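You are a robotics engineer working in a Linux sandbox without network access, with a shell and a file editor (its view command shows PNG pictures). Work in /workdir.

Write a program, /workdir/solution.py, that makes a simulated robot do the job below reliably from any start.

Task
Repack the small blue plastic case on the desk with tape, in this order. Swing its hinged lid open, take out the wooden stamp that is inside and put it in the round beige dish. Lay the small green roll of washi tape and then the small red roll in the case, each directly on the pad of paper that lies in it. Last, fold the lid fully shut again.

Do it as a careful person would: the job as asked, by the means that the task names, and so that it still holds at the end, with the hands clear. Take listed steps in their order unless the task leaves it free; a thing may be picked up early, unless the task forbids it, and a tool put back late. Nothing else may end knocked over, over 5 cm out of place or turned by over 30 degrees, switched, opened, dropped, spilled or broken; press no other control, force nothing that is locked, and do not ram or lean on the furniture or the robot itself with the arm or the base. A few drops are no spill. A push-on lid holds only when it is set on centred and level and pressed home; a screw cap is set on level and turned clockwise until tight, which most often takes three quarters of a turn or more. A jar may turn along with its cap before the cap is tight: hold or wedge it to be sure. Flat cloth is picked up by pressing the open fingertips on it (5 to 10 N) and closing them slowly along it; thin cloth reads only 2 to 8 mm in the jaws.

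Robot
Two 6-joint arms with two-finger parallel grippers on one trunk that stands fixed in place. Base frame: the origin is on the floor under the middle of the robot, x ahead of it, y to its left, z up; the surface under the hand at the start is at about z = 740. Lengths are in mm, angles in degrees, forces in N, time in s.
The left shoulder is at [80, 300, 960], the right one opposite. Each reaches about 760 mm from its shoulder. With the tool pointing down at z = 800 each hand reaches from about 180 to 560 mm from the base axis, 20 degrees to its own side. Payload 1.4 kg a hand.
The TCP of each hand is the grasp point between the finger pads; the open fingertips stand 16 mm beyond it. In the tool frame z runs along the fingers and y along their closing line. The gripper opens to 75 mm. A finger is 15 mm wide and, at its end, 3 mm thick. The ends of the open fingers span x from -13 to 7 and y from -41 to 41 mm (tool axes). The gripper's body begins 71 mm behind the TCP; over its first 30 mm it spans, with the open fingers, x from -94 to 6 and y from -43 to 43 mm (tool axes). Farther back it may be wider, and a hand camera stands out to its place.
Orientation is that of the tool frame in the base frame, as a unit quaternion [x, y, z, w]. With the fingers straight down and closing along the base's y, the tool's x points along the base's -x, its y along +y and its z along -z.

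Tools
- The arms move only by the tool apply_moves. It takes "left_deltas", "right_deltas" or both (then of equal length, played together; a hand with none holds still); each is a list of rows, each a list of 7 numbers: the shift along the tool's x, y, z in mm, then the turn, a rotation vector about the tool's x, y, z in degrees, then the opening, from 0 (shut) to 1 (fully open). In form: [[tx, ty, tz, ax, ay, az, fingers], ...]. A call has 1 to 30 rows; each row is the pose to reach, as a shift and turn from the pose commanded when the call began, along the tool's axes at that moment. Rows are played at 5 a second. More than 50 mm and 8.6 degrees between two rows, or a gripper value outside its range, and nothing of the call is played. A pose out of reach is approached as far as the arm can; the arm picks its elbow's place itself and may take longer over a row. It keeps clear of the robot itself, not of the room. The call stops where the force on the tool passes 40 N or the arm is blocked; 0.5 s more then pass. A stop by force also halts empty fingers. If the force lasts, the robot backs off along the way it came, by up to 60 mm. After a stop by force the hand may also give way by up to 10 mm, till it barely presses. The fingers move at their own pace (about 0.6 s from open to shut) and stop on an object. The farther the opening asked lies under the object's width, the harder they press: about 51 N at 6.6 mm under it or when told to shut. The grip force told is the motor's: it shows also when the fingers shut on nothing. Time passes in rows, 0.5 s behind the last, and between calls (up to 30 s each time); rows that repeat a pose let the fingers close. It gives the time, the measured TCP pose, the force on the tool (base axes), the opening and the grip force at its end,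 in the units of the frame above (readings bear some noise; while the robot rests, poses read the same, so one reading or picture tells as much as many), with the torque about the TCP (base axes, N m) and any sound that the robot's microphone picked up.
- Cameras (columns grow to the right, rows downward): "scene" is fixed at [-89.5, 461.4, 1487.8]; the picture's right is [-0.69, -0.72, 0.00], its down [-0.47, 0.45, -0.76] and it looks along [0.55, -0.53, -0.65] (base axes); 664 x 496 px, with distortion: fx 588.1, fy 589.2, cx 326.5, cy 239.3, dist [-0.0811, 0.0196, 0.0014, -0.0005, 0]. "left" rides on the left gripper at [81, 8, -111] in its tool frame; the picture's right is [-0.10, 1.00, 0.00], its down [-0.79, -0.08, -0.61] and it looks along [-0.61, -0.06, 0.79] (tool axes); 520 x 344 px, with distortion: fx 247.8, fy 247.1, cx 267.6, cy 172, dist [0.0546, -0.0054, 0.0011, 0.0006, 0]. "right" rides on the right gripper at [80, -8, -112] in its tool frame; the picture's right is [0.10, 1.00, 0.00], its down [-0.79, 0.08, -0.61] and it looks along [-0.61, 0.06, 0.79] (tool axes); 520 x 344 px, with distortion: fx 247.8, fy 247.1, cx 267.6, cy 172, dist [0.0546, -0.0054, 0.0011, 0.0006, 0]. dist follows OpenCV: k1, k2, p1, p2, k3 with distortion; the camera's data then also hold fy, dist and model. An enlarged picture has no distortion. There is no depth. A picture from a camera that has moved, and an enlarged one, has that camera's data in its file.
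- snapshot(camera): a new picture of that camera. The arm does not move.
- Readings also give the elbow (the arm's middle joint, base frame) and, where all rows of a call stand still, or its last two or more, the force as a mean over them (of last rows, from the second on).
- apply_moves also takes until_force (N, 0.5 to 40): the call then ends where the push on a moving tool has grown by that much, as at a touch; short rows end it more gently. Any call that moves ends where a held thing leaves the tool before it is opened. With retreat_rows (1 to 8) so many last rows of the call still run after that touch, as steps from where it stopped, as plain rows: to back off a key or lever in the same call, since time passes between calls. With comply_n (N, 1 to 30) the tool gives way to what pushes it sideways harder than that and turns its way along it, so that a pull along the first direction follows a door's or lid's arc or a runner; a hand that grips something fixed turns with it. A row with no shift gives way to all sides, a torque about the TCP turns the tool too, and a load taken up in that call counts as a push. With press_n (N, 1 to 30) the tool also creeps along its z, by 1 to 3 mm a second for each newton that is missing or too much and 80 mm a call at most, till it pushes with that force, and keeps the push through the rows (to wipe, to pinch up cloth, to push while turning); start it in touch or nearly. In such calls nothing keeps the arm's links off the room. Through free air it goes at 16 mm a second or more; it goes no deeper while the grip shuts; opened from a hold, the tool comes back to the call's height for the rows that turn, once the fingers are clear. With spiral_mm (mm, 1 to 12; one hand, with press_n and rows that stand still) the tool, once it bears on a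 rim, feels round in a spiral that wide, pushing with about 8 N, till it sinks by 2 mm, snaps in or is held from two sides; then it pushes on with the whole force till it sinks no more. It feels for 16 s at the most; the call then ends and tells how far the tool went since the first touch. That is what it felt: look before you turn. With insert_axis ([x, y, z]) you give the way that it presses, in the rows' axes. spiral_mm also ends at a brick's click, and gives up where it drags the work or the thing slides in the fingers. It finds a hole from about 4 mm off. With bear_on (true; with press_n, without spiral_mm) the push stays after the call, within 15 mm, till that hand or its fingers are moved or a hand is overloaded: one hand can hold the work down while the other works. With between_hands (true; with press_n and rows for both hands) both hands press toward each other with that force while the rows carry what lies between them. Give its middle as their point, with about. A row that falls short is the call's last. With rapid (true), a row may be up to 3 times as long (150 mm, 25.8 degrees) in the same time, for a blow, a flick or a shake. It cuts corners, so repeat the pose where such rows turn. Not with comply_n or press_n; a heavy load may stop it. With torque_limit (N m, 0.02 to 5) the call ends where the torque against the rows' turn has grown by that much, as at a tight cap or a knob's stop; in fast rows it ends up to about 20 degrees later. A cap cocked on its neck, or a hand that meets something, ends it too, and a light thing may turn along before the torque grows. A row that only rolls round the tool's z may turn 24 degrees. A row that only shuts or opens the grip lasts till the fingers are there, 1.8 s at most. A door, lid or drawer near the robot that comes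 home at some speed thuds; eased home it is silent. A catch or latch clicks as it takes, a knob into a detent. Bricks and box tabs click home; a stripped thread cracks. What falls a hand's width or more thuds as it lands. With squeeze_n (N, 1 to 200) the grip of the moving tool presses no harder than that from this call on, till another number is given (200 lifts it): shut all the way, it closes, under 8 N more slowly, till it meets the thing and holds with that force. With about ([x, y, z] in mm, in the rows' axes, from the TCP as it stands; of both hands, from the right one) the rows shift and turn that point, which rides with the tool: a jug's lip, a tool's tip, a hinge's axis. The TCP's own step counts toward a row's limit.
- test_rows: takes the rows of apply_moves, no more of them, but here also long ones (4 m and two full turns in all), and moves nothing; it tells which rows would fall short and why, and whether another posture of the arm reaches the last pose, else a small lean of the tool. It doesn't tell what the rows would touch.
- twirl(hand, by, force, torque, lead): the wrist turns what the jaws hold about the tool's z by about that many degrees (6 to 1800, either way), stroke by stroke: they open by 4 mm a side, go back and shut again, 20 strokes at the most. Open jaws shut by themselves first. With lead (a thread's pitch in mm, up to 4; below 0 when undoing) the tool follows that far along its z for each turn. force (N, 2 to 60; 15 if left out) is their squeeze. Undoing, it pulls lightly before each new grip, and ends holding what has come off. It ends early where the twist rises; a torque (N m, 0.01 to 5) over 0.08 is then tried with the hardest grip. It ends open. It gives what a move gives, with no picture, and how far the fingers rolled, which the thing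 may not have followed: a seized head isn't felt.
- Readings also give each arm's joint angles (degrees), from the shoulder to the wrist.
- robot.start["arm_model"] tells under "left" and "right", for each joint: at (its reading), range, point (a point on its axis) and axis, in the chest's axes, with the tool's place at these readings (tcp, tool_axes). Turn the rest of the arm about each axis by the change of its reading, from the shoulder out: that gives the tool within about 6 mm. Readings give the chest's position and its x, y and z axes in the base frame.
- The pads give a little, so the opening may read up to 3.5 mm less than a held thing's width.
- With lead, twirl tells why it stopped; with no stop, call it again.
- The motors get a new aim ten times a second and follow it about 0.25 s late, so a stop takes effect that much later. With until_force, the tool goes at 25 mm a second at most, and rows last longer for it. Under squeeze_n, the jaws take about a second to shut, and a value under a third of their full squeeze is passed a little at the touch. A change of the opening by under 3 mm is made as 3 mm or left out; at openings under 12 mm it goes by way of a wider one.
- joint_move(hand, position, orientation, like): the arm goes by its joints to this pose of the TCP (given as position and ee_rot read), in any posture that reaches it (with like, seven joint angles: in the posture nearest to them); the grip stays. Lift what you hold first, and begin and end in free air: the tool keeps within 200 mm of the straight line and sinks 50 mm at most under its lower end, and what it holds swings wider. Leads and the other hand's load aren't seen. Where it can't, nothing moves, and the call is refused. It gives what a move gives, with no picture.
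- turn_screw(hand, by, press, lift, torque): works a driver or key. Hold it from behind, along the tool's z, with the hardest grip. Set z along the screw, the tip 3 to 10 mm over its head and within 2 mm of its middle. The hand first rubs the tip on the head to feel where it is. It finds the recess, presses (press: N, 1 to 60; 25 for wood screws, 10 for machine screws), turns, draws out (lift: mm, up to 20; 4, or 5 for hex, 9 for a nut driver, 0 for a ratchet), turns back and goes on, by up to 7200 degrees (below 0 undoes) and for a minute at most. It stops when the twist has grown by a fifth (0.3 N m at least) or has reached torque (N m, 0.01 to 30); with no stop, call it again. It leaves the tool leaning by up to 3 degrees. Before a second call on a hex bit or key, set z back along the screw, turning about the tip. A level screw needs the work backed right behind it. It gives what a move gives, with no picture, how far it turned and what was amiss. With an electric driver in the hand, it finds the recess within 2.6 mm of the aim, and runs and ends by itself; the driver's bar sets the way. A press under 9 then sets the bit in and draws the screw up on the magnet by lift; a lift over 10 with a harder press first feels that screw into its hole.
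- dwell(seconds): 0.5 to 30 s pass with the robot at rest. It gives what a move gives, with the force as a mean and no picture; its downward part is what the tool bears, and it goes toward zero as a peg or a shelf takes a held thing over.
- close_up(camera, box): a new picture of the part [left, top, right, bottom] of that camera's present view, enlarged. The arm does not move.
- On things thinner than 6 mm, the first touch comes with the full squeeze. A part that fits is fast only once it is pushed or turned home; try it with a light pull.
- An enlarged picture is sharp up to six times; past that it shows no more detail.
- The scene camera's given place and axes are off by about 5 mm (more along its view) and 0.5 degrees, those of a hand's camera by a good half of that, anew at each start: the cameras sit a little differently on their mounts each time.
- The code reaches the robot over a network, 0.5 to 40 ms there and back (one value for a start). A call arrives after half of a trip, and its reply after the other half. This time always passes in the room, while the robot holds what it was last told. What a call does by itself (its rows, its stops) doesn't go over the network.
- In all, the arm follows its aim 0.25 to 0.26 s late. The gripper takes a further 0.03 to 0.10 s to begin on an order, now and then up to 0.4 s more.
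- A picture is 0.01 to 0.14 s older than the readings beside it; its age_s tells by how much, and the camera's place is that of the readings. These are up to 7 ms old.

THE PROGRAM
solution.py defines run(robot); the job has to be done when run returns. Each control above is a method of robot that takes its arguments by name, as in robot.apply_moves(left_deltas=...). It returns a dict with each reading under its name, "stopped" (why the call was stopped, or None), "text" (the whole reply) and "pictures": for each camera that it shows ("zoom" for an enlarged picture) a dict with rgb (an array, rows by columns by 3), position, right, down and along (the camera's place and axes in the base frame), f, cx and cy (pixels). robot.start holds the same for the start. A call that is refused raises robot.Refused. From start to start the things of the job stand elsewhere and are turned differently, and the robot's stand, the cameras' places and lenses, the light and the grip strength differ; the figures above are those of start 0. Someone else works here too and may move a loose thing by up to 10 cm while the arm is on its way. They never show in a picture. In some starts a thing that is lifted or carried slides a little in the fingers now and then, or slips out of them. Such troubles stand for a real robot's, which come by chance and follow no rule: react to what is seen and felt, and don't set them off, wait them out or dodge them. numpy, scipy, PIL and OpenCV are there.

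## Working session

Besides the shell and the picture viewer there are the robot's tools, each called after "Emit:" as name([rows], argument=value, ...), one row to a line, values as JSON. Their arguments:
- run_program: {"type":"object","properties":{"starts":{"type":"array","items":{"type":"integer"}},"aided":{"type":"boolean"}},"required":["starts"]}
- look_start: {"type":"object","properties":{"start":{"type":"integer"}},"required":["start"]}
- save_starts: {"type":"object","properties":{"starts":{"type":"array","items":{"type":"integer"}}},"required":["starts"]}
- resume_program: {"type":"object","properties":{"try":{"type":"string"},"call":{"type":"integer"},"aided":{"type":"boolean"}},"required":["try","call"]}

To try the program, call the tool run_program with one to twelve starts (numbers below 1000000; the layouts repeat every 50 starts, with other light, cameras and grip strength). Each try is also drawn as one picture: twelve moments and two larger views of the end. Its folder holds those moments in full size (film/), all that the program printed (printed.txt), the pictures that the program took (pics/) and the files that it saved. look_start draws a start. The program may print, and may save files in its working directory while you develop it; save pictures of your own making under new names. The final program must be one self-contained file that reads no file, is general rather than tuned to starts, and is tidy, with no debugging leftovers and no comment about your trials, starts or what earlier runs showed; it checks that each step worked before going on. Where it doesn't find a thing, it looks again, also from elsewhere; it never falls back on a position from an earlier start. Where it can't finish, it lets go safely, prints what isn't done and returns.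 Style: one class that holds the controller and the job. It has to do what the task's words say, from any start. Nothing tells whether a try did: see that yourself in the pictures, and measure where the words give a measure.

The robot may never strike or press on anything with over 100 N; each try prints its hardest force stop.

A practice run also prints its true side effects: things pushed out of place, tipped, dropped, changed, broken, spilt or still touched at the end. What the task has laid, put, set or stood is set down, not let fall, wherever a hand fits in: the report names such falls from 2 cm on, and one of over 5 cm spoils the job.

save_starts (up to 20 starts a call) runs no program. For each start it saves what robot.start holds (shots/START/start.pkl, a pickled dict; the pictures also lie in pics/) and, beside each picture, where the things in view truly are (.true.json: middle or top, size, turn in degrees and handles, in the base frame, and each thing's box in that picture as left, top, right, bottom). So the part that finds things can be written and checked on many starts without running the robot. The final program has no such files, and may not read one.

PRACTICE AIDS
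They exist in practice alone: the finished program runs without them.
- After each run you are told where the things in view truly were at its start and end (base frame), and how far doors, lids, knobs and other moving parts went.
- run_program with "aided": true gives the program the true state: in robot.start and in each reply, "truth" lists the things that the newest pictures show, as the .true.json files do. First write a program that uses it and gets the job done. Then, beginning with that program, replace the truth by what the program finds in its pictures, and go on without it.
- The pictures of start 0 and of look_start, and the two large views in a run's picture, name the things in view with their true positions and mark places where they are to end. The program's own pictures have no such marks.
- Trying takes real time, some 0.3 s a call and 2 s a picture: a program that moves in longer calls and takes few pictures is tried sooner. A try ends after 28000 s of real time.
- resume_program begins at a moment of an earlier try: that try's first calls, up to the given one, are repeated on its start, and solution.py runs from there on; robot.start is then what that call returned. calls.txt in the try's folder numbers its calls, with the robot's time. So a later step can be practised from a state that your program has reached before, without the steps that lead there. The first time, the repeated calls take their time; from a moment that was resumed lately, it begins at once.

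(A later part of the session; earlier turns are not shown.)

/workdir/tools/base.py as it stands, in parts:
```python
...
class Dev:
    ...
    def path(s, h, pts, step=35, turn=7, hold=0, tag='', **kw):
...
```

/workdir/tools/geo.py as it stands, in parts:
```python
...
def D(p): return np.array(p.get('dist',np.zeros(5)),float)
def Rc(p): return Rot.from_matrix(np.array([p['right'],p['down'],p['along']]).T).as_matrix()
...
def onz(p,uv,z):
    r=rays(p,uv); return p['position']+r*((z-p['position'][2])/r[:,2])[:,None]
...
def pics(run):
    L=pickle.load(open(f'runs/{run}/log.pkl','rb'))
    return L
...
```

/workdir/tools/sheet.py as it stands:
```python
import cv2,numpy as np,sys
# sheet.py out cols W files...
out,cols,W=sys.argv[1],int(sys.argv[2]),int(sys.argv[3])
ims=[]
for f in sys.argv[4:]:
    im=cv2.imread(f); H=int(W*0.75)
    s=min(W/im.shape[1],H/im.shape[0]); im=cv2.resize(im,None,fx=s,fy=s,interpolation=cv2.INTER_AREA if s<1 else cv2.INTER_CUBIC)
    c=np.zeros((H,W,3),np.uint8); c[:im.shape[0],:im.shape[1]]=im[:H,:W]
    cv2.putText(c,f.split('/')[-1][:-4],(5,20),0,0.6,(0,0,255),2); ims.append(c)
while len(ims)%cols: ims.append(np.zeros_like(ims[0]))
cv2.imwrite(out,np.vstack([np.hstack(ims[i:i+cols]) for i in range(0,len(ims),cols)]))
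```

Emit:
run_program(starts=[0,4,21], aided=true)

```text
start 0: the program ran to its end; ended at 41 s after 42 calls; force stops 0; side effects: none; picture: runs/006_start0/film.png
truly, at the start (base frame, mm): autumn leaves project case lid middle [409.0, 20.0, 798.0], turned to -0.0 degrees (shut 0.0, open 170.0); rubber stamp middle [410.0, 20.0, 771.0], turned -180.0 degrees; sorting dish middle [378.0, 229.0, 758.0], turned -152.0 degrees; washi tape middle [357.0, -144.0, 747.0], turned 161.0 degrees; paper pad middle [410.0, 20.0, 750.0], turned -90.0 degrees; washi tape middle [522.0, -246.0, 747.0], turned 97.0 degrees; sequin packet middle [486.0, 435.0, 875.0], turned 179.0 degrees; sequin packet middle [482.0, 437.0, 846.0], turned 180.0 degrees; class card middle [350.0, -380.0, 741.0], turned -180.0 degrees; sequin packet middle [486.0, 436.0, 817.0], turned 178.0 degrees; basket middle [485.0, 440.0, 802.0], turned -90.0 degrees; sequin packet middle [481.0, 443.0, 788.0], turned -179.0 degrees; sequin packet middle [482.0, 439.0, 759.0], turned -178.0 degrees; stapler arm middle [585.0, 289.0, 781.0], turned to -0.0 degrees (shut 0.0, open 9.0); stapler middle [585.0, 290.0, 756.0], turned -100.0 degrees; gel pen middle [616.0, -336.0, 1006.0], turned -177.0 degrees
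truly, at the end (base frame, mm): autumn leaves project case lid middle [409.0, 20.0, 798.0], turned to -0.0 degrees (shut 0.0, open 170.0); rubber stamp middle [410.0, 20.0, 771.0], turned -180.0 degrees; sorting dish middle [378.0, 229.0, 758.0], turned -152.0 degrees; washi tape middle [357.0, -144.0, 747.0], turned 161.0 degrees; paper pad middle [410.0, 20.0, 750.0], turned -90.0 degrees; washi tape middle [522.0, -246.0, 747.0], turned 97.0 degrees; sequin packet middle [486.0, 435.0, 875.0], turned 179.0 degrees; sequin packet middle [482.0, 437.0, 846.0], turned 180.0 degrees; class card middle [350.0, -380.0, 741.0], turned -180.0 degrees; sequin packet middle [486.0, 436.0, 817.0], turned 178.0 degrees; basket middle [485.0, 440.0, 802.0], turned -90.0 degrees; sequin packet middle [481.0, 443.0, 788.0], turned -179.0 degrees; sequin packet middle [482.0, 439.0, 759.0], turned -178.0 degrees; stapler arm middle [585.0, 289.0, 781.0], turned to -0.0 degrees (shut 0.0, open 9.0); stapler middle [585.0, 290.0, 756.0], turned -100.0 degrees; coloured pencil middle [598.0, 164.0, 910.0], turned -176.0 degrees
truly, parts that move: autumn leaves project case lid turns from 0 (shut) to 170 (open) degrees: -0 at the start, -0 to -0 on the way, -0 at the end; stapler arm turns from 0 (shut) to 9 (open) degrees: -0 at the start, -0 to -0 on the way, -0 at the end
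"]
 left t 24.8 cmd [290.  20. 880.] err [-1.7  1.1  1. ] [-0.2  0.1 -0.4] F [-2.0, 3.3, -0.7] w 75.0 q [48.9, 22.4, 0.0, 99.4, 51.4, 97.3, 48.1] [] ('lid', -0.0, [482.0, 20.0, 797.0]) ["left joints allow a turn about the tool's z of: [170.0, -70.0]"]
 left t 26.3 cmd [300.  20. 850.] err [ 0.   0.7 -2.6] [ 0.5  0.9 -0.1] F [3.8, -3.3, 0.1] w 75.0 q [52.9, 20.1, 0.0, 111.9, 33.2, 109.3, 50.1] [] ('lid', -0.0, [482.0, 20.0, 797.0]) ["left joints allow a turn about the tool's z of: [180.0, -60.0]"]
 left t 27.6 cmd [305.  20. 835.] err [-1.1  0.4 -3.3] [ 0.5  0.8 -0.3] F [2.5, -3.8, -0.5] w 75.0 q [56.4, 19.0, 0.0, 120.3, 20.3, 118.0, 50.8] [] ('lid', -0.0, [482.0, 20.0, 797.0]) ["left joints allow a turn about the tool's z of: [180.0, -60.0]"]
 left t 28.9 cmd [300.  20. 865.] err [-3.1  1.7 -3.4] [0.6 0.3 0. ] F [-0.7, 0.1, -1.1] w 75.0 q [53.5, 18.1, 0.0, 111.1, 36.0, 110.0, 50.7] [] ('lid', -0.0, [482.0, 20.0, 797.0]) ["left joints allow a turn about the tool's z of: [180.0, -60.0]"]
 left t 31.3 cmd [350.  50. 880.] err [-3.8  1.2 -5.8] [0.5 0.4 0. ] F [-2.3, 0.9, -2.4] w 75.0 q [40.7, 15.3, 0.0, 112.6, 27.7, 88.3, -3.9] [] ('lid', -0.0, [482.0, 20.0, 797.0]) ["left joints allow a turn about the tool's z of: [120.0, -120.0]"]
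 left t 32.6 cmd [380.  20. 850.] err [-3.6  2.5  1.2] [ 0.5  0.2 -0.1] F [-3.1, 3.2, 0.7] w 75.0 q [40.9, 22.3, 0.0, 110.5, 17.8, 88.1, -3.7] [] ('lid', -0.0, [482.0, 20.0, 797.0]) ["left joints allow a turn about the tool's z of: [110.0, -120.0]"]
 left t 34.1 cmd [300.  60. 880.] err [ 1.4 -1.6  0.9] [-0.2  0.  -0.5] F [3.9, -1.0, 0.1] w 75.0 q [45.6, 3.0, 0.0, 127.3, 19.7, 92.4, 4.5] [] ('lid', -0.0, [482.0, 20.0, 797.0]) ["left joints allow a turn about the tool's z of: [130.0, -120.0]"]
 left t 36.3 cmd [310.  60. 860.] err [ 0.7 -1.4  2.8] [-0.4  0.   0.2] F [1.3, 0.1, 1.9] w 75.0 q [58.3, 5.1, 0.0, 139.4, -2.9, 115.9, -20.4] [] ('lid', -0.0, [482.0, 20.0, 797.0]) ["left joints allow a turn about the tool's z of: [100.0, -140.0]"]
 left t 38.6 cmd [290. 140. 880.] err [-1.5  0.7 -0.5] [ 0.  -0.3 -0.5] F [-3.7, 1.6, -2.2] w 75.0 q [35.0, 1.5, 0.0, 125.9, 37.5, 88.8, -5.4] [] ('lid', -0.0, [482.0, 20.0, 797.0]) ["left joints allow a turn about the tool's z of: [120.0, -130.0]"]
 left t 40.7 cmd [397.3 299.4 885.7] err [ 0.4 -1.7  0.5] [-0.2 -0.3 -0.6] F [-4.7, -0.7, -1.2] w 75.0 q [0.5, 26.4, 0.0, 93.4, 59.7, 90.1, -0.5] [] ('lid', -0.0, [482.0, 20.0, 797.0]) ["left joints allow a turn about the tool's z of: [120.0, -120.0]"]

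start 4: the program ran to its end; ended at 40 s after 42 calls; force stops 0; side effects: none; picture: runs/006_start4/film.png
truly, at the start (base frame, mm): autumn leaves project case lid middle [509.0, -30.0, 798.0], turned to -0.0 degrees (shut 0.0, open 170.0); rubber stamp middle [510.0, -30.0, 771.0], turned -180.0 degrees; sorting dish middle [519.0, 133.0, 758.0], turned -82.0 degrees; washi tape middle [473.0, -273.0, 747.0], turned 95.0 degrees; paper pad middle [510.0, -30.0, 750.0], turned -90.0 degrees; washi tape middle [569.0, -393.0, 747.0], turned -101.0 degrees; class card middle [450.0, -430.0, 741.0], turned -180.0 degrees; sequin packet middle [586.0, 385.0, 875.0], turned 179.0 degrees; sequin packet middle [582.0, 387.0, 846.0], turned 180.0 degrees; sequin packet middle [586.0, 386.0, 817.0], turned 178.0 degrees; sequin packet middle [581.0, 393.0, 788.0], turned -179.0 degrees; basket middle [585.0, 390.0, 802.0], turned -90.0 degrees; sequin packet middle [582.0, 389.0, 759.0], turned -178.0 degrees; stapler arm middle [685.0, 239.0, 781.0], turned to -0.0 degrees (shut 0.0, open 9.0); project case middle [510.0, -30.0, 768.0], turned -90.0 degrees; stapler middle [685.0, 240.0, 756.0], turned -100.0 degrees
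truly, at the end (base frame, mm): autumn leaves project case lid middle [509.0, -30.0, 798.0], turned to -0.0 degrees (shut 0.0, open 170.0); rubber stamp middle [510.0, -30.0, 771.0], turned -180.0 degrees; sorting dish middle [519.0, 133.0, 758.0], turned -82.0 degrees; washi tape middle [473.0, -273.0, 747.0], turned 95.0 degrees; paper pad middle [510.0, -30.0, 750.0], turned -90.0 degrees; washi tape middle [569.0, -393.0, 747.0], turned -101.0 degrees; class card middle [450.0, -430.0, 741.0], turned -180.0 degrees; sequin packet middle [586.0, 385.0, 875.0], turned 179.0 degrees; sequin packet middle [582.0, 387.0, 846.0], turned 180.0 degrees; basket middle [585.0, 390.0, 802.0], turned -90.0 degrees; stapler arm middle [685.0, 239.0, 781.0], turned to -0.0 degrees (shut 0.0, open 9.0); project case middle [510.0, -30.0, 768.0], turned -90.0 degrees; stapler middle [685.0, 240.0, 756.0], turned -100.0 degrees; gel pen middle [705.0, -209.0, 979.0], turned -31.0 degrees; gel pen middle [720.0, -318.0, 1006.0], turned 180.0 degrees; gel pen middle [717.0, -240.0, 1006.0], turned -177.0 degrees
truly, parts that move: autumn leaves project case lid turns from 0 (shut) to 170 (open) degrees: -0 at the start, -0 to -0 on the way, -0 at the end; stapler arm turns from 0 (shut) to 9 (open) degrees: -0 at the start, -0 to -0 on the way, -0 at the end
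 24.4 cmd [390. -30. 880.] err [0.9 0.3 3.4] [-0.8 -0.2 -0.3] F [0.2, 0.9, 0.4] w 74.9 q [43.5, 47.0, 0.0, 59.4, 65.6, 96.4, 42.9] [] ('lid', -0.0, [582.0, -30.0, 797.0]) ["left joints allow a turn about the tool's z of: [170.0, -70.0]"]
 left t 25.9 cmd [400. -30. 850.] err [-0.6  0.7 -5.2] [ 0.1  1.  -0.1] F [3.6, -3.3, -0.3] w 74.9 q [46.6, 40.5, 0.0, 80.6, 41.9, 107.3, 43.9] [] ('lid', -0.0, [582.0, -30.0, 797.0]) ["left joints allow a turn about the tool's z of: [170.0, -70.0]"]
 left t 27.3 cmd [405. -30. 835.] err [-0.3  1.  -6.2] [-0.1  1.   0.6] F [3.2, -3.4, -0.7] w 74.9 q [48.8, 37.6, 0.0, 92.1, 26.6, 115.1, 44.0] [] ('lid', -0.0, [582.0, -30.0, 797.0]) ["left joints allow a turn about the tool's z of: [170.0, -70.0]"]
 left t 28.6 cmd [400. -30. 865.] err [-1.4 -0.3  3.1] [ 0.  -0.4 -0.2] F [-3.8, 3.3, -1.0] w 74.9 q [47.1, 38.2, 0.0, 79.3, 44.5, 108.3, 44.0] [] ('lid', -0.0, [582.0, -30.0, 797.0]) ["left joints allow a turn about the tool's z of: [170.0, -70.0]"]
 left t 30.9 cmd [450.   0. 880.] err [-1.4 -0.3  0.6] [-0.3 -0.4  0.5] F [-3.7, 3.0, -1.0] w 74.9 q [37.3, 37.8, 0.0, 77.9, 39.1, 86.9, -6.7] [] ('lid', -0.0, [582.0, -30.0, 797.0]) ["left joints allow a turn about the tool's z of: [110.0, -130.0]"]
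 left t 32.2 cmd [480. -30. 850.] err [-0.7  2.9  2.7] [ 0.4 -0.1  0.2] F [-5.5, 4.1, 0.2] w 74.9 q [37.5, 45.0, 0.0, 73.3, 32.1, 86.7, -6.6] [] ('lid', -0.0, [582.0, -30.0, 797.0]) ["left joints allow a turn about the tool's z of: [110.0, -120.0]"]
 left t 33.8 cmd [400.  10. 880.] err [ 1.2  2.7 -3. ] [ 0.2  0.7 -0.2] F [4.0, -2.7, 0.1] w 74.9 q [40.0, 25.0, 0.0, 99.9, 25.7, 89.6, -0.1] [] ('lid', -0.0, [582.0, -30.0, 797.0]) ["left joints allow a turn about the tool's z of: [120.0, -120.0]"]
 left t 35.9 cmd [410.  10. 860.] err [ 0.6  0.3 -0.9] [-0.1  0.6  0.2] F [3.3, -2.6, -0.6] w 74.9 q [49.2, 24.0, 0.0, 115.4, -0.1, 109.9, -27.9] [] ('lid', -0.0, [582.0, -30.0, 797.0]) ["left joints allow a turn about the tool's z of: [90.0, -150.0]"]
 left t 38.3 cmd [390.  90. 880.] err [ 0.  -0.7  2.3] [ 0.2 -0.6 -0.4] F [-3.8, 1.7, -0.5] w 74.9 q [32.7, 24.4, 0.0, 96.5, 43.7, 88.4, -7.5] [] ('lid', -0.0, [582.0, -30.0, 797.0]) ["left joints allow a turn about the tool's z of: [110.0, -130.0]"]
 left t 40.4 cmd [397.5 303.1 885.5] err [-1.2 -2.5  0.3] [-0.2 -0.3 -0.5] F [-9.0, -0.7, -1.0] w 74.9 q [0.1, 26.2, 0.0, 93.7, 59.7, 90.2, -0.5] [] ('lid', -0.0, [582.0, -30.0, 797.0]) ["left joints allow a turn about the tool's z of: [120.0, -120.0]"]

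start 21: the program ran to its end; ended at 40 s after 42 calls; force stops 0; side effects: none; picture: runs/006_start21/film.png
truly, at the start (base frame, mm): autumn leaves project case lid middle [459.0, -30.0, 798.0], turned to -0.0 degrees (shut 0.0, open 170.0); rubber stamp middle [460.0, -30.0, 771.0], turned -180.0 degrees; sorting dish middle [445.0, 192.0, 758.0], turned 19.0 degrees; washi tape middle [410.0, -317.0, 747.0], turned 44.0 degrees; paper pad middle [460.0, -30.0, 750.0], turned -90.0 degrees; washi tape middle [535.0, -160.0, 747.0], turned -89.0 degrees; sequin packet middle [536.0, 385.0, 875.0], turned 179.0 degrees; sequin packet middle [532.0, 387.0, 846.0], turned 180.0 degrees; sequin packet middle [536.0, 386.0, 817.0], turned 178.0 degrees; class card middle [400.0, -430.0, 741.0], turned -180.0 degrees; sequin packet middle [531.0, 393.0, 788.0], turned -179.0 degrees; basket middle [535.0, 390.0, 802.0], turned -90.0 degrees; sequin packet middle [532.0, 389.0, 759.0], turned -178.0 degrees; stapler arm middle [635.0, 239.0, 781.0], turned to -0.0 degrees (shut 0.0, open 9.0); stapler middle [635.0, 240.0, 756.0], turned -100.0 degrees; gel pen middle [655.0, -209.0, 979.0], turned -31.0 degrees
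truly, at the end (base frame, mm): autumn leaves project case lid middle [459.0, -30.0, 798.0], turned to -0.0 degrees (shut 0.0, open 170.0); rubber stamp middle [460.0, -30.0, 771.0], turned -180.0 degrees; sorting dish middle [445.0, 192.0, 758.0], turned 19.0 degrees; washi tape middle [410.0, -317.0, 747.0], turned 44.0 degrees; paper pad middle [460.0, -30.0, 750.0], turned -90.0 degrees; washi tape middle [535.0, -160.0, 747.0], turned -89.0 degrees; sequin packet middle [536.0, 385.0, 875.0], turned 179.0 degrees; sequin packet middle [532.0, 387.0, 846.0], turned 180.0 degrees; sequin packet middle [536.0, 386.0, 817.0], turned 178.0 degrees; sequin packet middle [531.0, 393.0, 788.0], turned -179.0 degrees; class card middle [400.0, -430.0, 741.0], turned -180.0 degrees; basket middle [535.0, 390.0, 802.0], turned -90.0 degrees; sequin packet middle [532.0, 389.0, 759.0], turned -178.0 degrees; stapler arm middle [635.0, 239.0, 781.0], turned to -0.0 degrees (shut 0.0, open 9.0); stapler middle [635.0, 240.0, 756.0], turned -100.0 degrees; gel pen middle [655.0, -209.0, 979.0], turned -31.0 degrees
truly, parts that move: autumn leaves project case lid turns from 0 (shut) to 170 (open) degrees: -0 at the start, -0 to -0 on the way, -0 at the end; stapler arm turns from 0 (shut) to 9 (open) degrees: -0 at the start, -0 to -0 on the way, -0 at the end
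24.3 cmd [340. -30. 880.] err [0.5 1.  2.2] [-0.4 -0.2 -0.2] F [-2.2, 3.0, 0.1] w 75.0 q [48.1, 38.0, 0.0, 75.0, 59.8, 97.4, 47.5] [] ('lid', -0.0, [532.0, -30.0, 797.0]) ["left joints allow a turn about the tool's z of: [170.0, -70.0]"]
 left t 25.9 cmd [350. -30. 850.] err [ 0.9  0.1 -3.6] [ 0.5  0.4 -0.1] F [2.6, -2.6, -0.5] w 75.0 q [51.7, 33.9, 0.0, 91.1, 39.4, 109.4, 48.8] [] ('lid', -0.0, [532.0, -30.0, 797.0]) ["left joints allow a turn about the tool's z of: [170.0, -70.0]"]
 left t 27.2 cmd [355. -30. 835.] err [-0.3  0.7 -4.9] [ 0.4  0.7 -0. ] F [3.5, -3.4, -1.5] w 75.0 q [54.3, 31.9, 0.0, 100.9, 25.8, 117.5, 48.9] [] ('lid', -0.0, [532.0, -30.0, 797.0]) ["left joints allow a turn about the tool's z of: [170.0, -70.0]"]
 left t 28.5 cmd [350. -30. 865.] err [-1.6  1.5 -5.2] [ 0.7  0.  -0.2] F [-0.8, 0.6, -1.6] w 75.0 q [52.0, 32.4, 0.0, 90.5, 41.6, 109.9, 49.0] [] ('lid', -0.0, [532.0, -30.0, 797.0]) ["left joints allow a turn about the tool's z of: [170.0, -70.0]"]
 left t 30.8 cmd [400.   0. 880.] err [-1.5  1.2 -4.2] [0.7 0.5 0.3] F [-1.0, 0.6, -2.0] w 75.0 q [41.3, 30.1, 0.0, 91.0, 34.7, 88.8, -3.2] [] ('lid', -0.0, [532.0, -30.0, 797.0]) ["left joints allow a turn about the tool's z of: [110.0, -120.0]"]
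 left t 32.1 cmd [430. -30. 850.] err [-2.4  1.1 -0.5] [ 0.5  0.4 -0.1] F [-3.5, 4.1, -0.6] w 75.0 q [41.5, 36.8, 0.0, 88.0, 25.7, 88.3, -3.1] [] ('lid', -0.0, [532.0, -30.0, 797.0]) ["left joints allow a turn about the tool's z of: [110.0, -120.0]"]
 left t 33.7 cmd [350.  10. 880.] err [ 1.9 -1.6 -5.4] [ 0.1 -0.2 -0.3] F [3.4, -2.8, 0.2] w 75.0 q [45.6, 18.1, 0.0, 110.5, 21.4, 92.8, 4.5] [] ('lid', -0.0, [532.0, -30.0, 797.0]) ["left joints allow a turn about the tool's z of: [120.0, -110.0]"]
 left t 35.8 cmd [360.  10. 860.] err [ 2.6 -0.4  3.8] [-0.7  0.2  0.4] F [-0.6, -0.5, 1.6] w 75.0 q [55.3, 18.1, 0.0, 122.7, -0.2, 113.9, -22.8] [] ('lid', -0.0, [532.0, -30.0, 797.0]) ["left joints allow a turn about the tool's z of: [90.0, -140.0]"]
 left t 38.1 cmd [340.  90. 880.] err [-1.9  0.4 -3.8] [ 0.7  0.3 -0.3] F [-0.9, 0.6, -1.7] w 75.0 q [37.2, 16.9, 0.0, 108.4, 40.4, 89.5, -3.1] [] ('lid', -0.0, [532.0, -30.0, 797.0]) ["left joints allow a turn about the tool's z of: [120.0, -120.0]"]
 left t 40.2 cmd [400.4 299.5 891.9] err [-4.2 -1.1  0. ] [-0.1 -0.2 -0. ] F [-4.3, -0.6, -0.3] w 75.0 q [0.4, 25.4, 0.0, 93.5, 60.3, 90.3, -0.2] [] ('lid', -0.0, [532.0, -30.0, 797.0]) ["left joints allow a turn about the tool's z of: [120.0, -120.0]"]
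```

View /workdir/view/m.png

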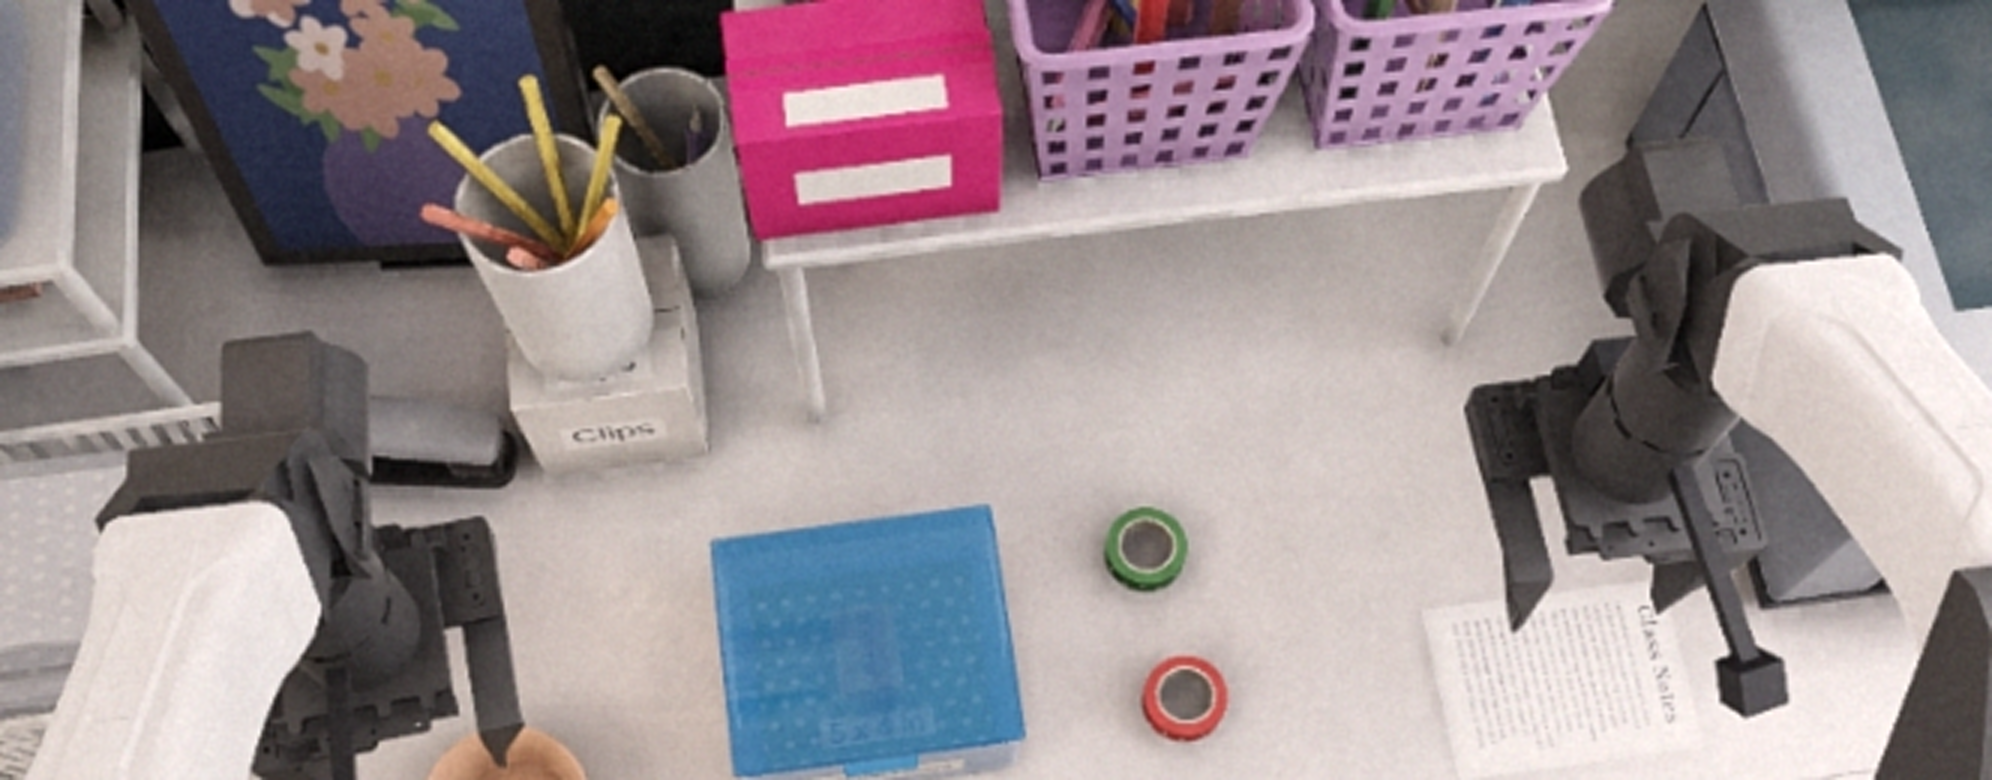

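```bash
cd /workdir; python3 - <<'E'
import sys; sys.path.insert(0,'tools')
from geo import *
d=pickle.load(open('shots/9/start.pkl','rb')); p=d['pictures']['scene']
c=np.array([461.5,74.7,0])
f=lambda uv,z:(onz(p,np.array(uv)/3-1/3,z)-c)
print('legs',f([[817,418],[1452,342]],740))
print('clips',f([[548,478],[708,452]],740))
print('shelf',f([[765,256],[1566,166]],945))
print('gem',f([[757,238],[1000,208]],945))
print('pencils',f([[428,212],[520,258],[435,128],[610,207]],985))
print('desk edge',onz(p,[[100,328],[550,266]],740)-c)
E
python3 tools/sheet.py view/m.png 4 495 $(ls runs/006_start21/pics/*.png | grep -v 000_ | head -16)
```

```text
legs [[ 167.2   14.2  740. ]
 [ 166.6 -384.4  740. ]]
clips [[150.2 180.8 740. ]
 [153.7  82.5 740. ]]
shelf [[ 157.7   24.1  945. ]
 [ 156.7 -392.1  945. ]]
gem [[168.6  27.1 945. ]
 [169.  -97.2 945. ]]
pencils [[181.4 182.7 985. ]
 [148.9 139.3 985. ]
 [229.3 177.6 985. ]
 [170.9  94.1 985. ]]
desk edge [[-139.4  340.4  740. ]
 [-137.4 -436.9  740. ]]
```

View /workdir/view/m.png

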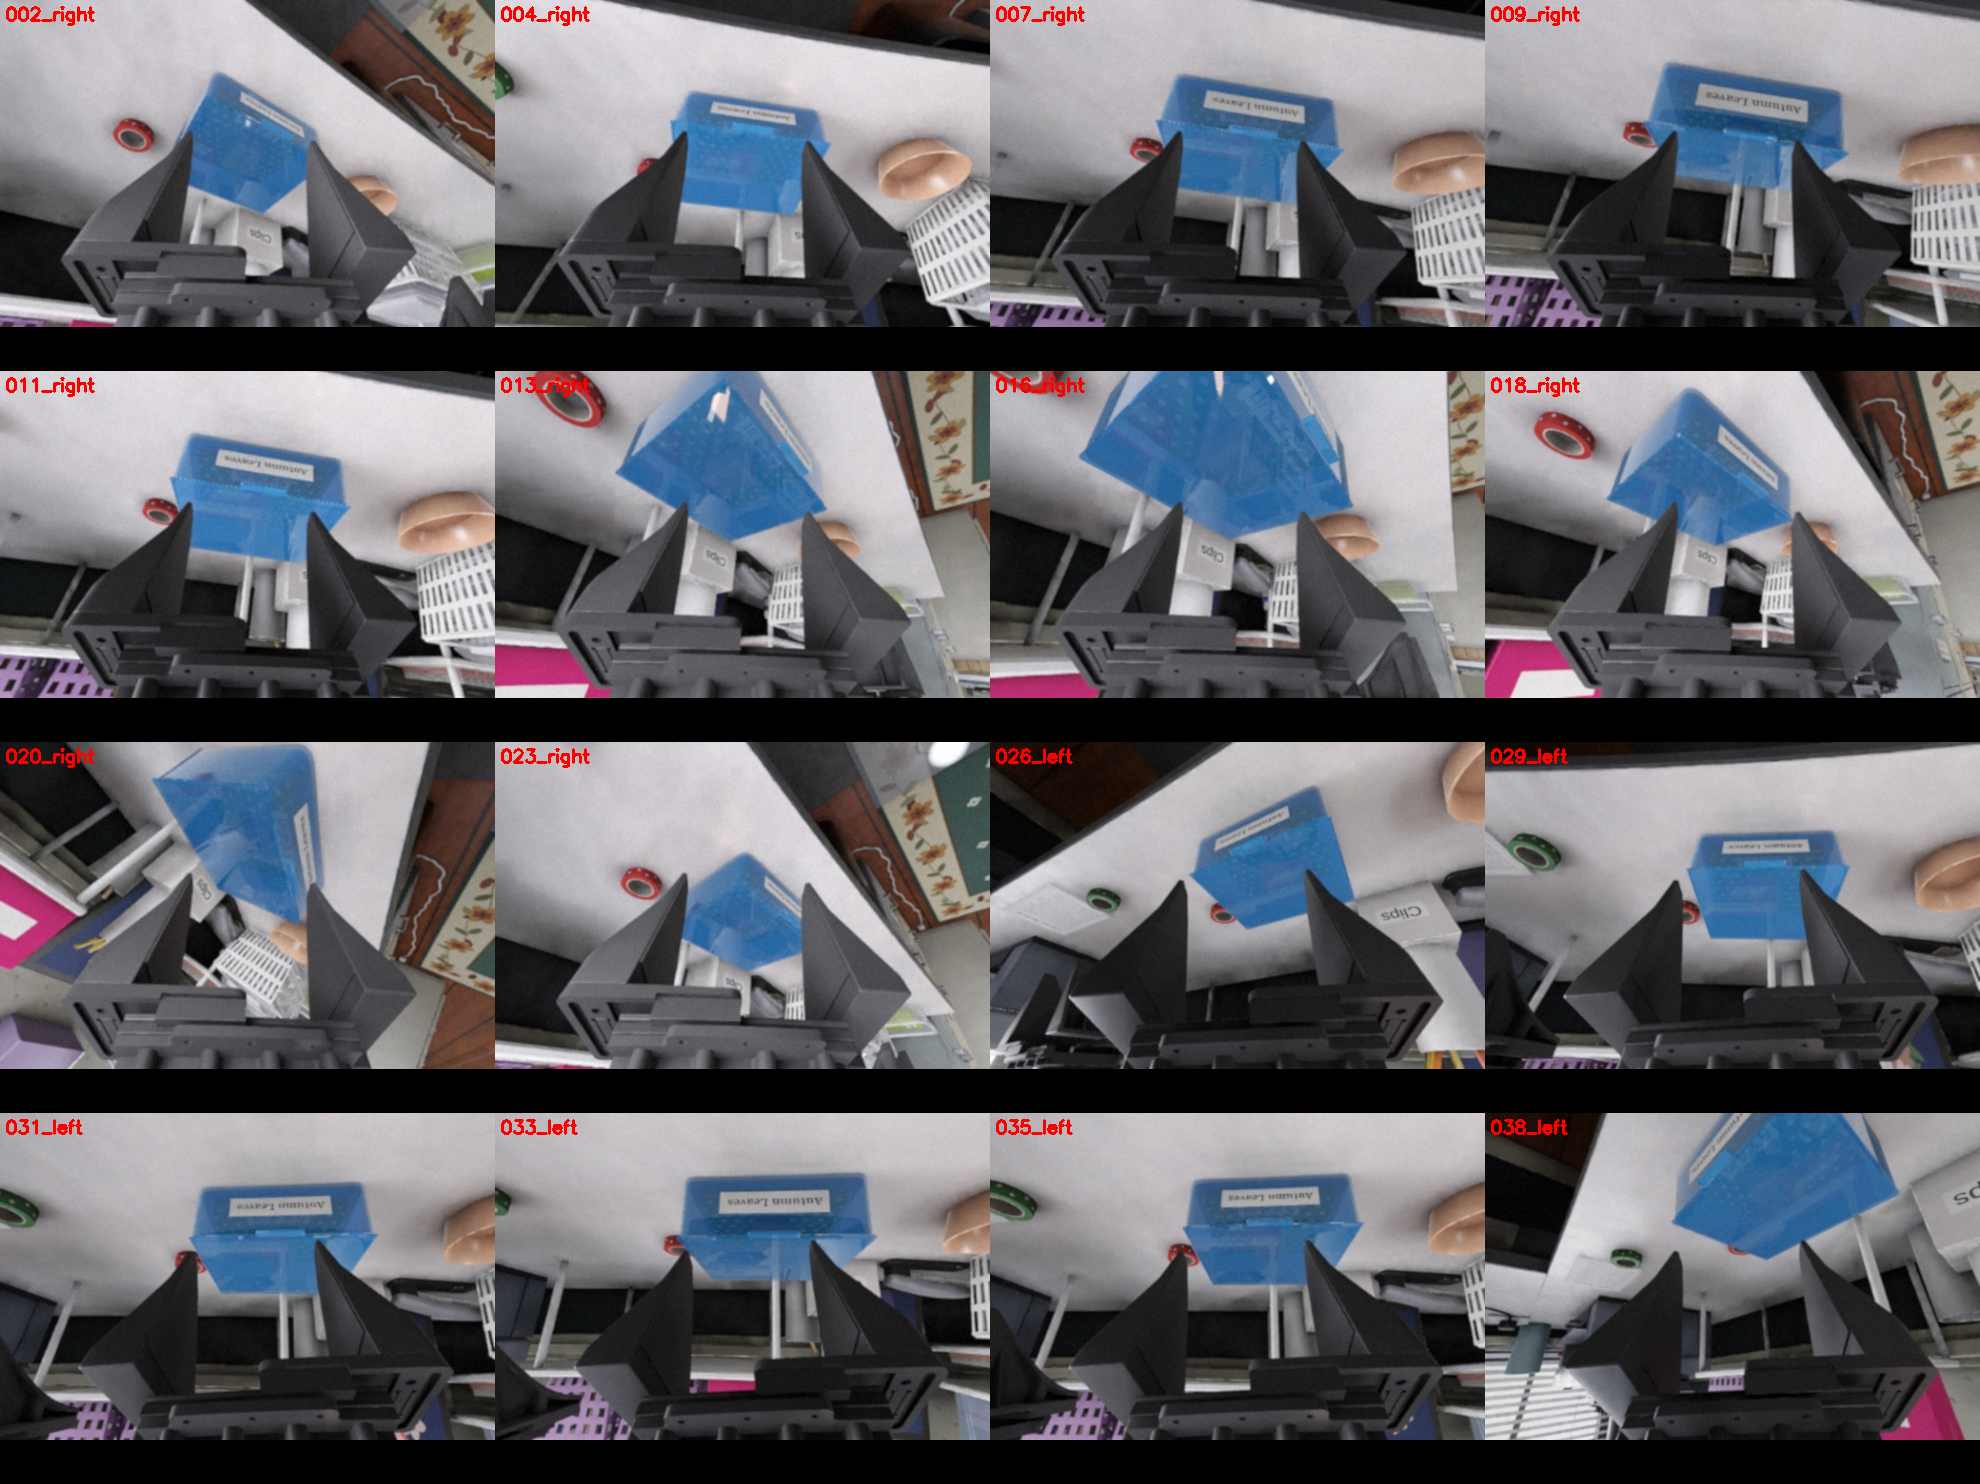

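```bash
cd /workdir; cat > tools/fit1.py <<'E'
import sys; sys.path.insert(0,'/workdir/tools')
from geo import *
from scipy.optimize import least_squares
from scipy.ndimage import map_coordinates, gaussian_filter
def rrect(a,b,r,z,n=5):
    P=[]
    for sx,sy,t0 in((1,1,0),(-1,1,90),(-1,-1,180),(1,-1,270)):
        for t in np.radians(np.linspace(t0,t0+90,n)): P.append([sx*(a-r)+r*np.cos(t),sy*(b-r)+r*np.sin(t),z])
    return np.array(P)
def rect(x0,x1,y0,y1,z): return np.array([[x0,y0,z],[x1,y0,z],[x1,y1,z],[x0,y1,z]],float)
def circ(r,z,n=32):
    t=np.linspace(0,2*np.pi,n,endpoint=False); return np.c_[r*np.cos(t),r*np.sin(t),np.full(n,z)]
M0=dict(la=70,lb=80,lz0=56,lz1=59,ta=70,tb=80,ba=69,bb=79,r=10,bz=1.,labx=-69.5,labw=46.5,lz_lo=14.5,lz_hi=35.5)
def case_parts(m,ang=0):
    lid=np.vstack([rect(-m['la'],m['la'],-m['lb'],m['lb'],z) for z in(m['lz0'],m['lz1'])])
    lid=(lid-[72,0,57])@Rot.from_euler('y',ang,degrees=True).as_matrix().T+[72,0,57]
    body=np.vstack([rrect(m['ta'],m['tb'],m['r'],56),rrect(m['ba'],m['bb'],m['r'],m['bz'])])
    lab=np.array([[m['labx'],s*m['labw'],z] for s,z in((-1,m['lz_lo']),(1,m['lz_lo']),(1,m['lz_hi']),(-1,m['lz_hi']))])
    return [lid,body,lab]
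def pj(p,X):
    c=(X-p['position'])@p['R']; z=np.maximum(c[:,2],5); x,y=c[:,0]/z,c[:,1]/z; k1,k2,p1,p2,_=D(p); r=np.minimum(x*x+y*y,3); g=1+k1*r+k2*r*r
    return np.c_[p['f']*(x*g+2*p1*x*y+p2*(r+2*x*x))+p['cx'],p.get('fy',p['f'])*(y*g+p1*(r+2*y*y)+2*p2*x*y)+p['cy']]
def outline(p,parts,k,others,step=4):
    X=parts[k]; c=(X-p['position'])@p['R']
    if c[:,2].min()<10: return None
    n=(c[:,:2]/c[:,2:]*p['f']).astype(np.float32); idx=cv2.convexHull(n,returnPoints=False).ravel()
    I,Jj,T=[],[],[]
    for i,j in zip(idx,np.roll(idx,-1)):
        L=np.linalg.norm(n[i]-n[j]); m=int(L/step+0.7)
        for t in (np.arange(m)+.5)/max(m,1):
            if L>20 and min(t,1-t)*L<3: continue
            I.append(i);Jj.append(j);T.append(t)
    I,Jj,T=np.array(I,int),np.array(Jj,int),np.array(T)
    if len(T)==0: return None
    S=X[I]*(1-T[:,None])+X[Jj]*T[:,None]; u=pj(p,S); d=pj(p,S+(X[Jj]-X[I])*.01)-u
    nn=np.c_[d[:,1],-d[:,0]]; nn/=np.linalg.norm(nn,axis=1)[:,None]+1e-12
    keep=np.ones(len(u),bool); cs=(S-p['position'])@p['R']; ns=cs[:,:2]/cs[:,2:]*p['f']
    for o in others:
        c=(parts[o]-p['position'])@p['R']; h=cv2.convexHull((c[:,:2]/np.maximum(c[:,2:],5)*p['f']).astype(np.float32))
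        keep&=np.array([cv2.pointPolygonTest(h,(float(a),float(b)),True)<(-0.0 if o>k else -1.5)+(1.0 if o>k else 0) for a,b in ns])
    return I[keep],Jj[keep],T[keep],u[keep],nn[keep]
def search(F,V,u,n,w,thr,dark):
    s=np.arange(-w-2,w+2.1,.5); P=u[:,None]+n[:,None]*s[None,:,None]; H,W=F.shape
    f=map_coordinates(F,[P[...,1],P[...,0]],order=1,mode='nearest'); g=f[:,:-4]-f[:,4:]; ss=s[2:-2]
    k=np.argmax(g*np.exp(-.5*(ss/w)**2),1).clip(1,g.shape[1]-2); r=np.arange(len(k)); a,b,c=g[r,k-1],g[r,k],g[r,k+1]
    off=ss[k]+.25*np.clip((a-c)/(a-2*b+c-1e-9),-2,2); q=u+n*off[:,None]
    o=q+3*n; v=map_coordinates(V,[o[:,1],o[:,0]],order=1,mode='nearest')
    ok=(b>thr)&(q[:,0]>3)&(q[:,0]<W-4)&(q[:,1]>3)&(q[:,1]<H-4)&(v>dark)
    return q,ok
def feats(p):
    im=gaussian_filter(p['rgb'].astype(np.float32),(.7,.7,0)); V=im.max(2)
    flat=im.reshape(-1,3); sat=(flat.max(1)-flat.min(1))/(flat.max(1)+1); sel=(flat.max(1)>120)&(sat<.25)&(flat.max(1)<250)
    w=np.median(flat[sel],0); im=im/w
    R,G,B=im[...,0],im[...,1],im[...,2]
    return dict(blue=B-R,red=R-G,green=G-(R+B)/2,dish=R-B),im.mean(2)
def moved(p,tcp,x):
    r=Rot.from_rotvec(np.radians(x[3:6])).as_matrix(); q=dict(p); q['R']=r@p['R']; q['position']=tcp+x[:3]+r@(p['position']-tcp); return q
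def fitpic(p,tcp,c,m=M0,extra=(),ang=0):
    p=dict(p); p['R']=Rc(p); F,V=feats(p); x=np.zeros(6)
    parts=[a+c for a in case_parts(m,ang)]+[e[1] for e in extra]
    spec=[(0,[1],F['blue']),(1,[0],F['blue']),(2,[],-F['blue'])]+[(3+i,[0,1],F[e[0]]) for i,e in enumerate(extra)]
    for w in (25,18,10,6,3,2):
        q=moved(p,tcp,x); obs=[]
        for k,oth,f in spec:
            if k==2 and (w>6 or q['position'][0]>c[0]-130): continue
            o=outline(q,parts,k,oth)
            if o is None or len(o[0])==0: continue
            I,J,T,u,n=o; e,ok=search(f,V,u,n,w,.06,.5); obs.append((k,I[ok],J[ok],T[ok],e[ok],n[ok]))
        S=np.vstack([parts[k][I]*(1-T[:,None])+parts[k][J]*T[:,None] for k,I,J,T,e,n in obs]); E=np.vstack([o[4] for o in obs]); N=np.vstack([o[5] for o in obs])
        x=least_squares(lambda x:np.r_[((pj(moved(p,tcp,x),S)-E)*N).sum(1),x[:3]/10*w/2,x[3:]/4*w/2],x,loss='cauchy',f_scale=w/4).x
    q=moved(p,tcp,x); res=((pj(q,S)-E)*N).sum(1)
    return x,q,obs,res,S,E
def draw(p,q,S,E,sc=2):
    im=cv2.resize(p['rgb'][:,:,::-1],None,fx=sc,fy=sc,interpolation=cv2.INTER_CUBIC)
    for a in E: cv2.circle(im,tuple(((a+.5)*sc).astype(int)),2,(0,255,255),-1)
    for a in pj(q,S): cv2.circle(im,tuple(((a+.5)*sc).astype(int)),1,(0,0,255),-1)
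    return im
def extras(T):
    ex=[]
    for t in T:
        c=np.array([*t['centre'][:2],740.])
        if t['name']=='washi tape':
            for col in('red','green'): ex.append((col,np.vstack([circ(24,0),circ(24,15)])+c))
    return ex
if __name__=='__main__':
  ALL=[]; ims=[]
  for run in sys.argv[1:]:
    L=pics(run); T=L[0][1]['truth']; c=np.array([*[t for t in T if t['name']=='paper pad'][0]['centre'][:2],740.]); print(run,c)
    for tag,r in L[1:]:
        if tag!='snap': mv=r; continue
        h=list(r['pictures'])[0]
        if h=='scene': continue
        p=r['pictures'][h]; tcp=np.array(mv[h+'_position'])
        x,q,obs,res,S,E=fitpic(p,tcp,c,extra=extras(T))
        print(h[0],np.array(mv[h+'_joint angles'])[[0,1,3,4,5,6]].round(0),'d',x[:3],'rot',x[3:],len(res),round(np.median(abs(res)),2))
        ALL.append((run,h,p,tcp,c,x,obs,mv)); ims.append(draw(p,q,S,E))
  pickle.dump(ALL,open('view/all.pkl','wb'))
  cv2.imwrite('view/m.png',np.vstack([np.hstack([ims[i],ims[i+5]]) for i in(1,3)]))
E
python3 tools/fit1.py 006_start0 006_start4 006_start21
```

```text
006_start0 [410.  20. 740.]
r [48. 22. 94. 54. 94. 23.] d [-0.7 -6.8  1.5] rot [ 1.   0.9 -1.3] 206 0.36
r [52. 29. 90. 55. 98. 52.] d [ 0.2 -6.9  1.2] rot [ 0.6  0.8 -1.5] 204 0.35
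r [ 56.  27. 102.  37. 110.  54.] d [-0.8 -8.8 -1.3] rot [ 0.6  0.9 -0.8] 244 0.36
r [ 60.  25. 110.  25. 119.  55.] d [-0.7 -9.1 -3.3] rot [ 0.3  0.9 -0.5] 251 0.4
r [ 57.  25. 102.  39. 111.  54.] d [-2.8 -6.9 -1.5] rot [ 0.5  0.8 -0.6] 251 0.36
r [ 45.  21. 105.  30.  91.   0.] d [-32.2  -0.2  -7.3] rot [-0.5 -6.1 -2.5] 115 0.49
r [ 45.  28. 102.  21.  90.   0.] d [-21.1  -6.9  -1.9] rot [ 0.5 -3.3 -0.8] 127 0.24
r [ 50.  10. 120.  21.  95.   9.] d [-1.8 -6.2 -2.2] rot [ 0.7  0.9 -0.8] 163 0.36
r [ 62.  12. 131.   1. 118. -17.] d [ -0.1 -10.4  -5.1] rot [0.9 1.  0.8] 149 0.27
r [ 41.   8. 120.  38.  90.   1.] d [-1.9 -4.7  1.4] rot [ 1.2  1.1 -1. ] 178 0.26
l [ 44.  17. 103.  51.  93.  19.] d [-52.8 -13.5 -12.4] rot [  2.3 -11.    9.9] 102 0.6
l [49. 22. 99. 51. 97. 48.] d [6.9 5.3 0.8] rot [ 1.7 -1.2  1. ] 195 0.33
l [ 53.  20. 112.  33. 109.  50.] d [6.4 6.1 1.8] rot [ 1.4 -1.   1.2] 246 0.33
l [ 56.  19. 120.  20. 118.  51.] d [6.1 6.3 1.9] rot [ 1.2 -1.   1.3] 258 0.42
l [ 54.  18. 111.  36. 110.  51.] d [4.8 4.6 2.2] rot [ 1.5 -1.1  1. ] 245 0.33
l [ 41.  15. 113.  28.  88.  -4.] d [-39.2   7.5  14.8] rot [ 4.6 -4.8  3.7] 128 0.74
l [ 41.  22. 110.  18.  88.  -4.] d [-7.2  6.3  7.4] rot [ 2.4 -1.   1.9] 166 0.37
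l [ 46.   3. 127.  20.  92.   4.] d [5.7 0.4 1.3] rot [ 1.6 -0.9  1.3] 207 0.38
l [ 58.   5. 139.  -3. 116. -20.] d [3.2 0.9 3.6] rot [ 1.1 -0.8  1.1] 178 0.3
l [ 35.   2. 126.  38.  89.  -5.] d [ 4.3 -0.6  3.8] rot [ 2.  -0.9  0.9] 126 0.15
006_start4 [510. -30. 740.]
r [34. 32. 81. 57. 91.  8.] d [-34.1 -36.  -24.3] rot [ 3.1 -7.5  5.6] 85 0.42
r [38. 37. 77. 58. 96. 37.] d [  1.  -12.4  -2.4] rot [-0.5  2.5 -1.6] 144 0.33
r [ 41.  31.  96.  35. 106.  38.] d [  0.2 -12.9 -10.4] rot [-1.   1.4 -1.2] 139 0.26
r [ 43.  29. 107.  18. 113.  38.] d [  2.  -13.1 -13.3] rot [-1.1  1.5 -0.8] 132 0.33
r [ 41.  29.  95.  36. 106.  38.] d [ -1.4 -11.   -5.8] rot [-0.6  2.4 -0.6] 153 0.47
r [ 31.  30.  89.  36.  84. -13.] d [-42.7  26.1 -14. ] rot [ -7.1  -6.9 -13.1] 100 0.21
r [ 31.  37.  86.  27.  84. -12.] d [-23.9   5.6  -9. ] rot [ -5.   -3.4 -10.6] 115 0.24
r [ 33.  18. 109.  23.  86.  -6.] d [ 0.7 -9.3 -8.4] rot [-0.4  2.8 -1.4] 155 0.15
r [ 43.  16. 127.  -5. 106. -33.] d [  4.2  -9.5 -13.1] rot [-0.7  2.6 -0.8] 172 0.24
r [ 25.  18. 105.  41.  86. -15.] d [-1.7 -6.7 -5.3] rot [ 0.1  2.3 -1.3] 129 0.15
l [40. 41. 65. 64. 92. 14.] d [-2.4  5.  -0.1] rot [-0.1  0.3  1.3] 166 0.33
l [44. 47. 59. 66. 96. 43.] d [-2.5  3.5 -2.3] rot [0.  0.4 1.6] 182 0.33
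l [ 47.  40.  81.  42. 107.  44.] d [-2.1  4.9 -5.7] rot [-0.3  0.2  1.4] 185 0.3
l [ 49.  38.  92.  27. 115.  44.] d [-1.9  5.2 -8.2] rot [-0.6 -0.3  1.3] 159 0.41
l [ 47.  38.  79.  44. 108.  44.] d [-4.1  2.7 -4.2] rot [-0.2  0.3  1. ] 207 0.29
l [37. 38. 78. 39. 87. -7.] d [-47.3  -1.9 -16.3] rot [ -1.4 -10.9   5. ] 131 1.1
l [38. 45. 73. 32. 87. -7.] d [-17.1   6.   -3.4] rot [-0.8 -3.4  1. ] 147 0.46
l [ 40.  25. 100.  26.  90.  -0.] d [-0.7  4.4 -5.7] rot [-0.7 -0.1  0.5] 179 0.21
l [ 49.  24. 115.  -0. 110. -28.] d [ 0.9  4.2 -4.2] rot [-0.4  0.2  0.3] 180 0.33
l [33. 24. 96. 44. 88. -8.] d [-2.7  3.5 -2.3] rot [-0.6 -0.2  0.9] 100 0.19
006_start21 [460. -30. 740.]
r [38. 23. 94. 53. 92. 12.] d [ -2.7 -11.    0.4] rot [-0.9  0.9  3. ] 169 0.36
r [42. 28. 90. 54. 97. 42.] d [-2.3 -7.2  0.9] rot [-1.8  0.8  2.8] 149 0.21
r [ 46.  24. 106.  33. 108.  43.] d [-2.3 -8.6 -1.1] rot [-2.4  1.2  2.6] 139 0.36
r [ 49.  23. 115.  18. 115.  44.] d [-0.6 -8.5 -2. ] rot [-3.   1.6  2.3] 146 0.29
r [ 46.  22. 106.  35. 108.  43.] d [-4.4 -6.7 -1.6] rot [-2.5  0.9  2.8] 168 0.3
r [ 35.  21. 103.  31.  86.  -9.] d [-29.8  -4.2  -4.8] rot [-3.6 -5.1  1.5] 149 0.55
r [ 35.  29. 101.  21.  85.  -9.] d [-11.  -13.2  -3.1] rot [-1.7 -1.3  3.4] 140 0.49
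r [ 38.  10. 120.  20.  89.  -2.] d [-2.5 -7.4 -4.9] rot [-2.7  0.4  1.8] 217 0.35
r [ 49.   9. 135.  -6. 110. -28.] d [ 0.9 -9.1 -5.1] rot [-4.1  0.3  1.3] 169 0.28
r [ 29.  10. 117.  39.  88. -12.] d [-4.3 -6.8 -1.5] rot [-1.7  1.   2.8] 141 0.22
l [44. 32. 80. 58. 93. 19.] d [-49.5 -25.7  -7.7] rot [ -3.4 -11.3   5.5] 114 0.92
l [48. 38. 75. 60. 97. 48.] d [ -9.  -17.    3.8] rot [-4.  -3.8  1.9] 176 0.3
l [ 52.  34.  91.  39. 109.  49.] d [-10.5 -16.9   5.8] rot [-4.7 -3.6  1.5] 185 0.26
l [ 54.  32. 101.  26. 118.  49.] d [ -9.9 -16.4  10. ] rot [-4.9 -2.5  1.3] 129 0.21
l [ 52.  32.  90.  42. 110.  49.] d [-10.9 -18.5   7.7] rot [-4.6 -3.   1.2] 163 0.36
l [41. 30. 91. 35. 89. -3.] d [-49.5  -7.9  10.1] rot [ -3.  -10.3   2.5] 110 0.32
l [42. 37. 88. 26. 88. -3.] d [-38.9 -11.3  16.8] rot [-1.8 -7.6  5.3] 114 0.17
l [ 46.  18. 110.  21.  93.   4.] d [-62.3  -1.7  10.1] rot [-4.  -9.   1.6] 84 0.22
l [ 55.  18. 123.  -0. 114. -23.] d [-13.5 -17.3  10.1] rot [-5.3 -3.8  1.1] 147 0.21
l [ 37.  17. 108.  40.  90.  -3.] d [-49.3  49.9  39. ] rot [-5.3 -2.9 -0.6] 68 0.18
```

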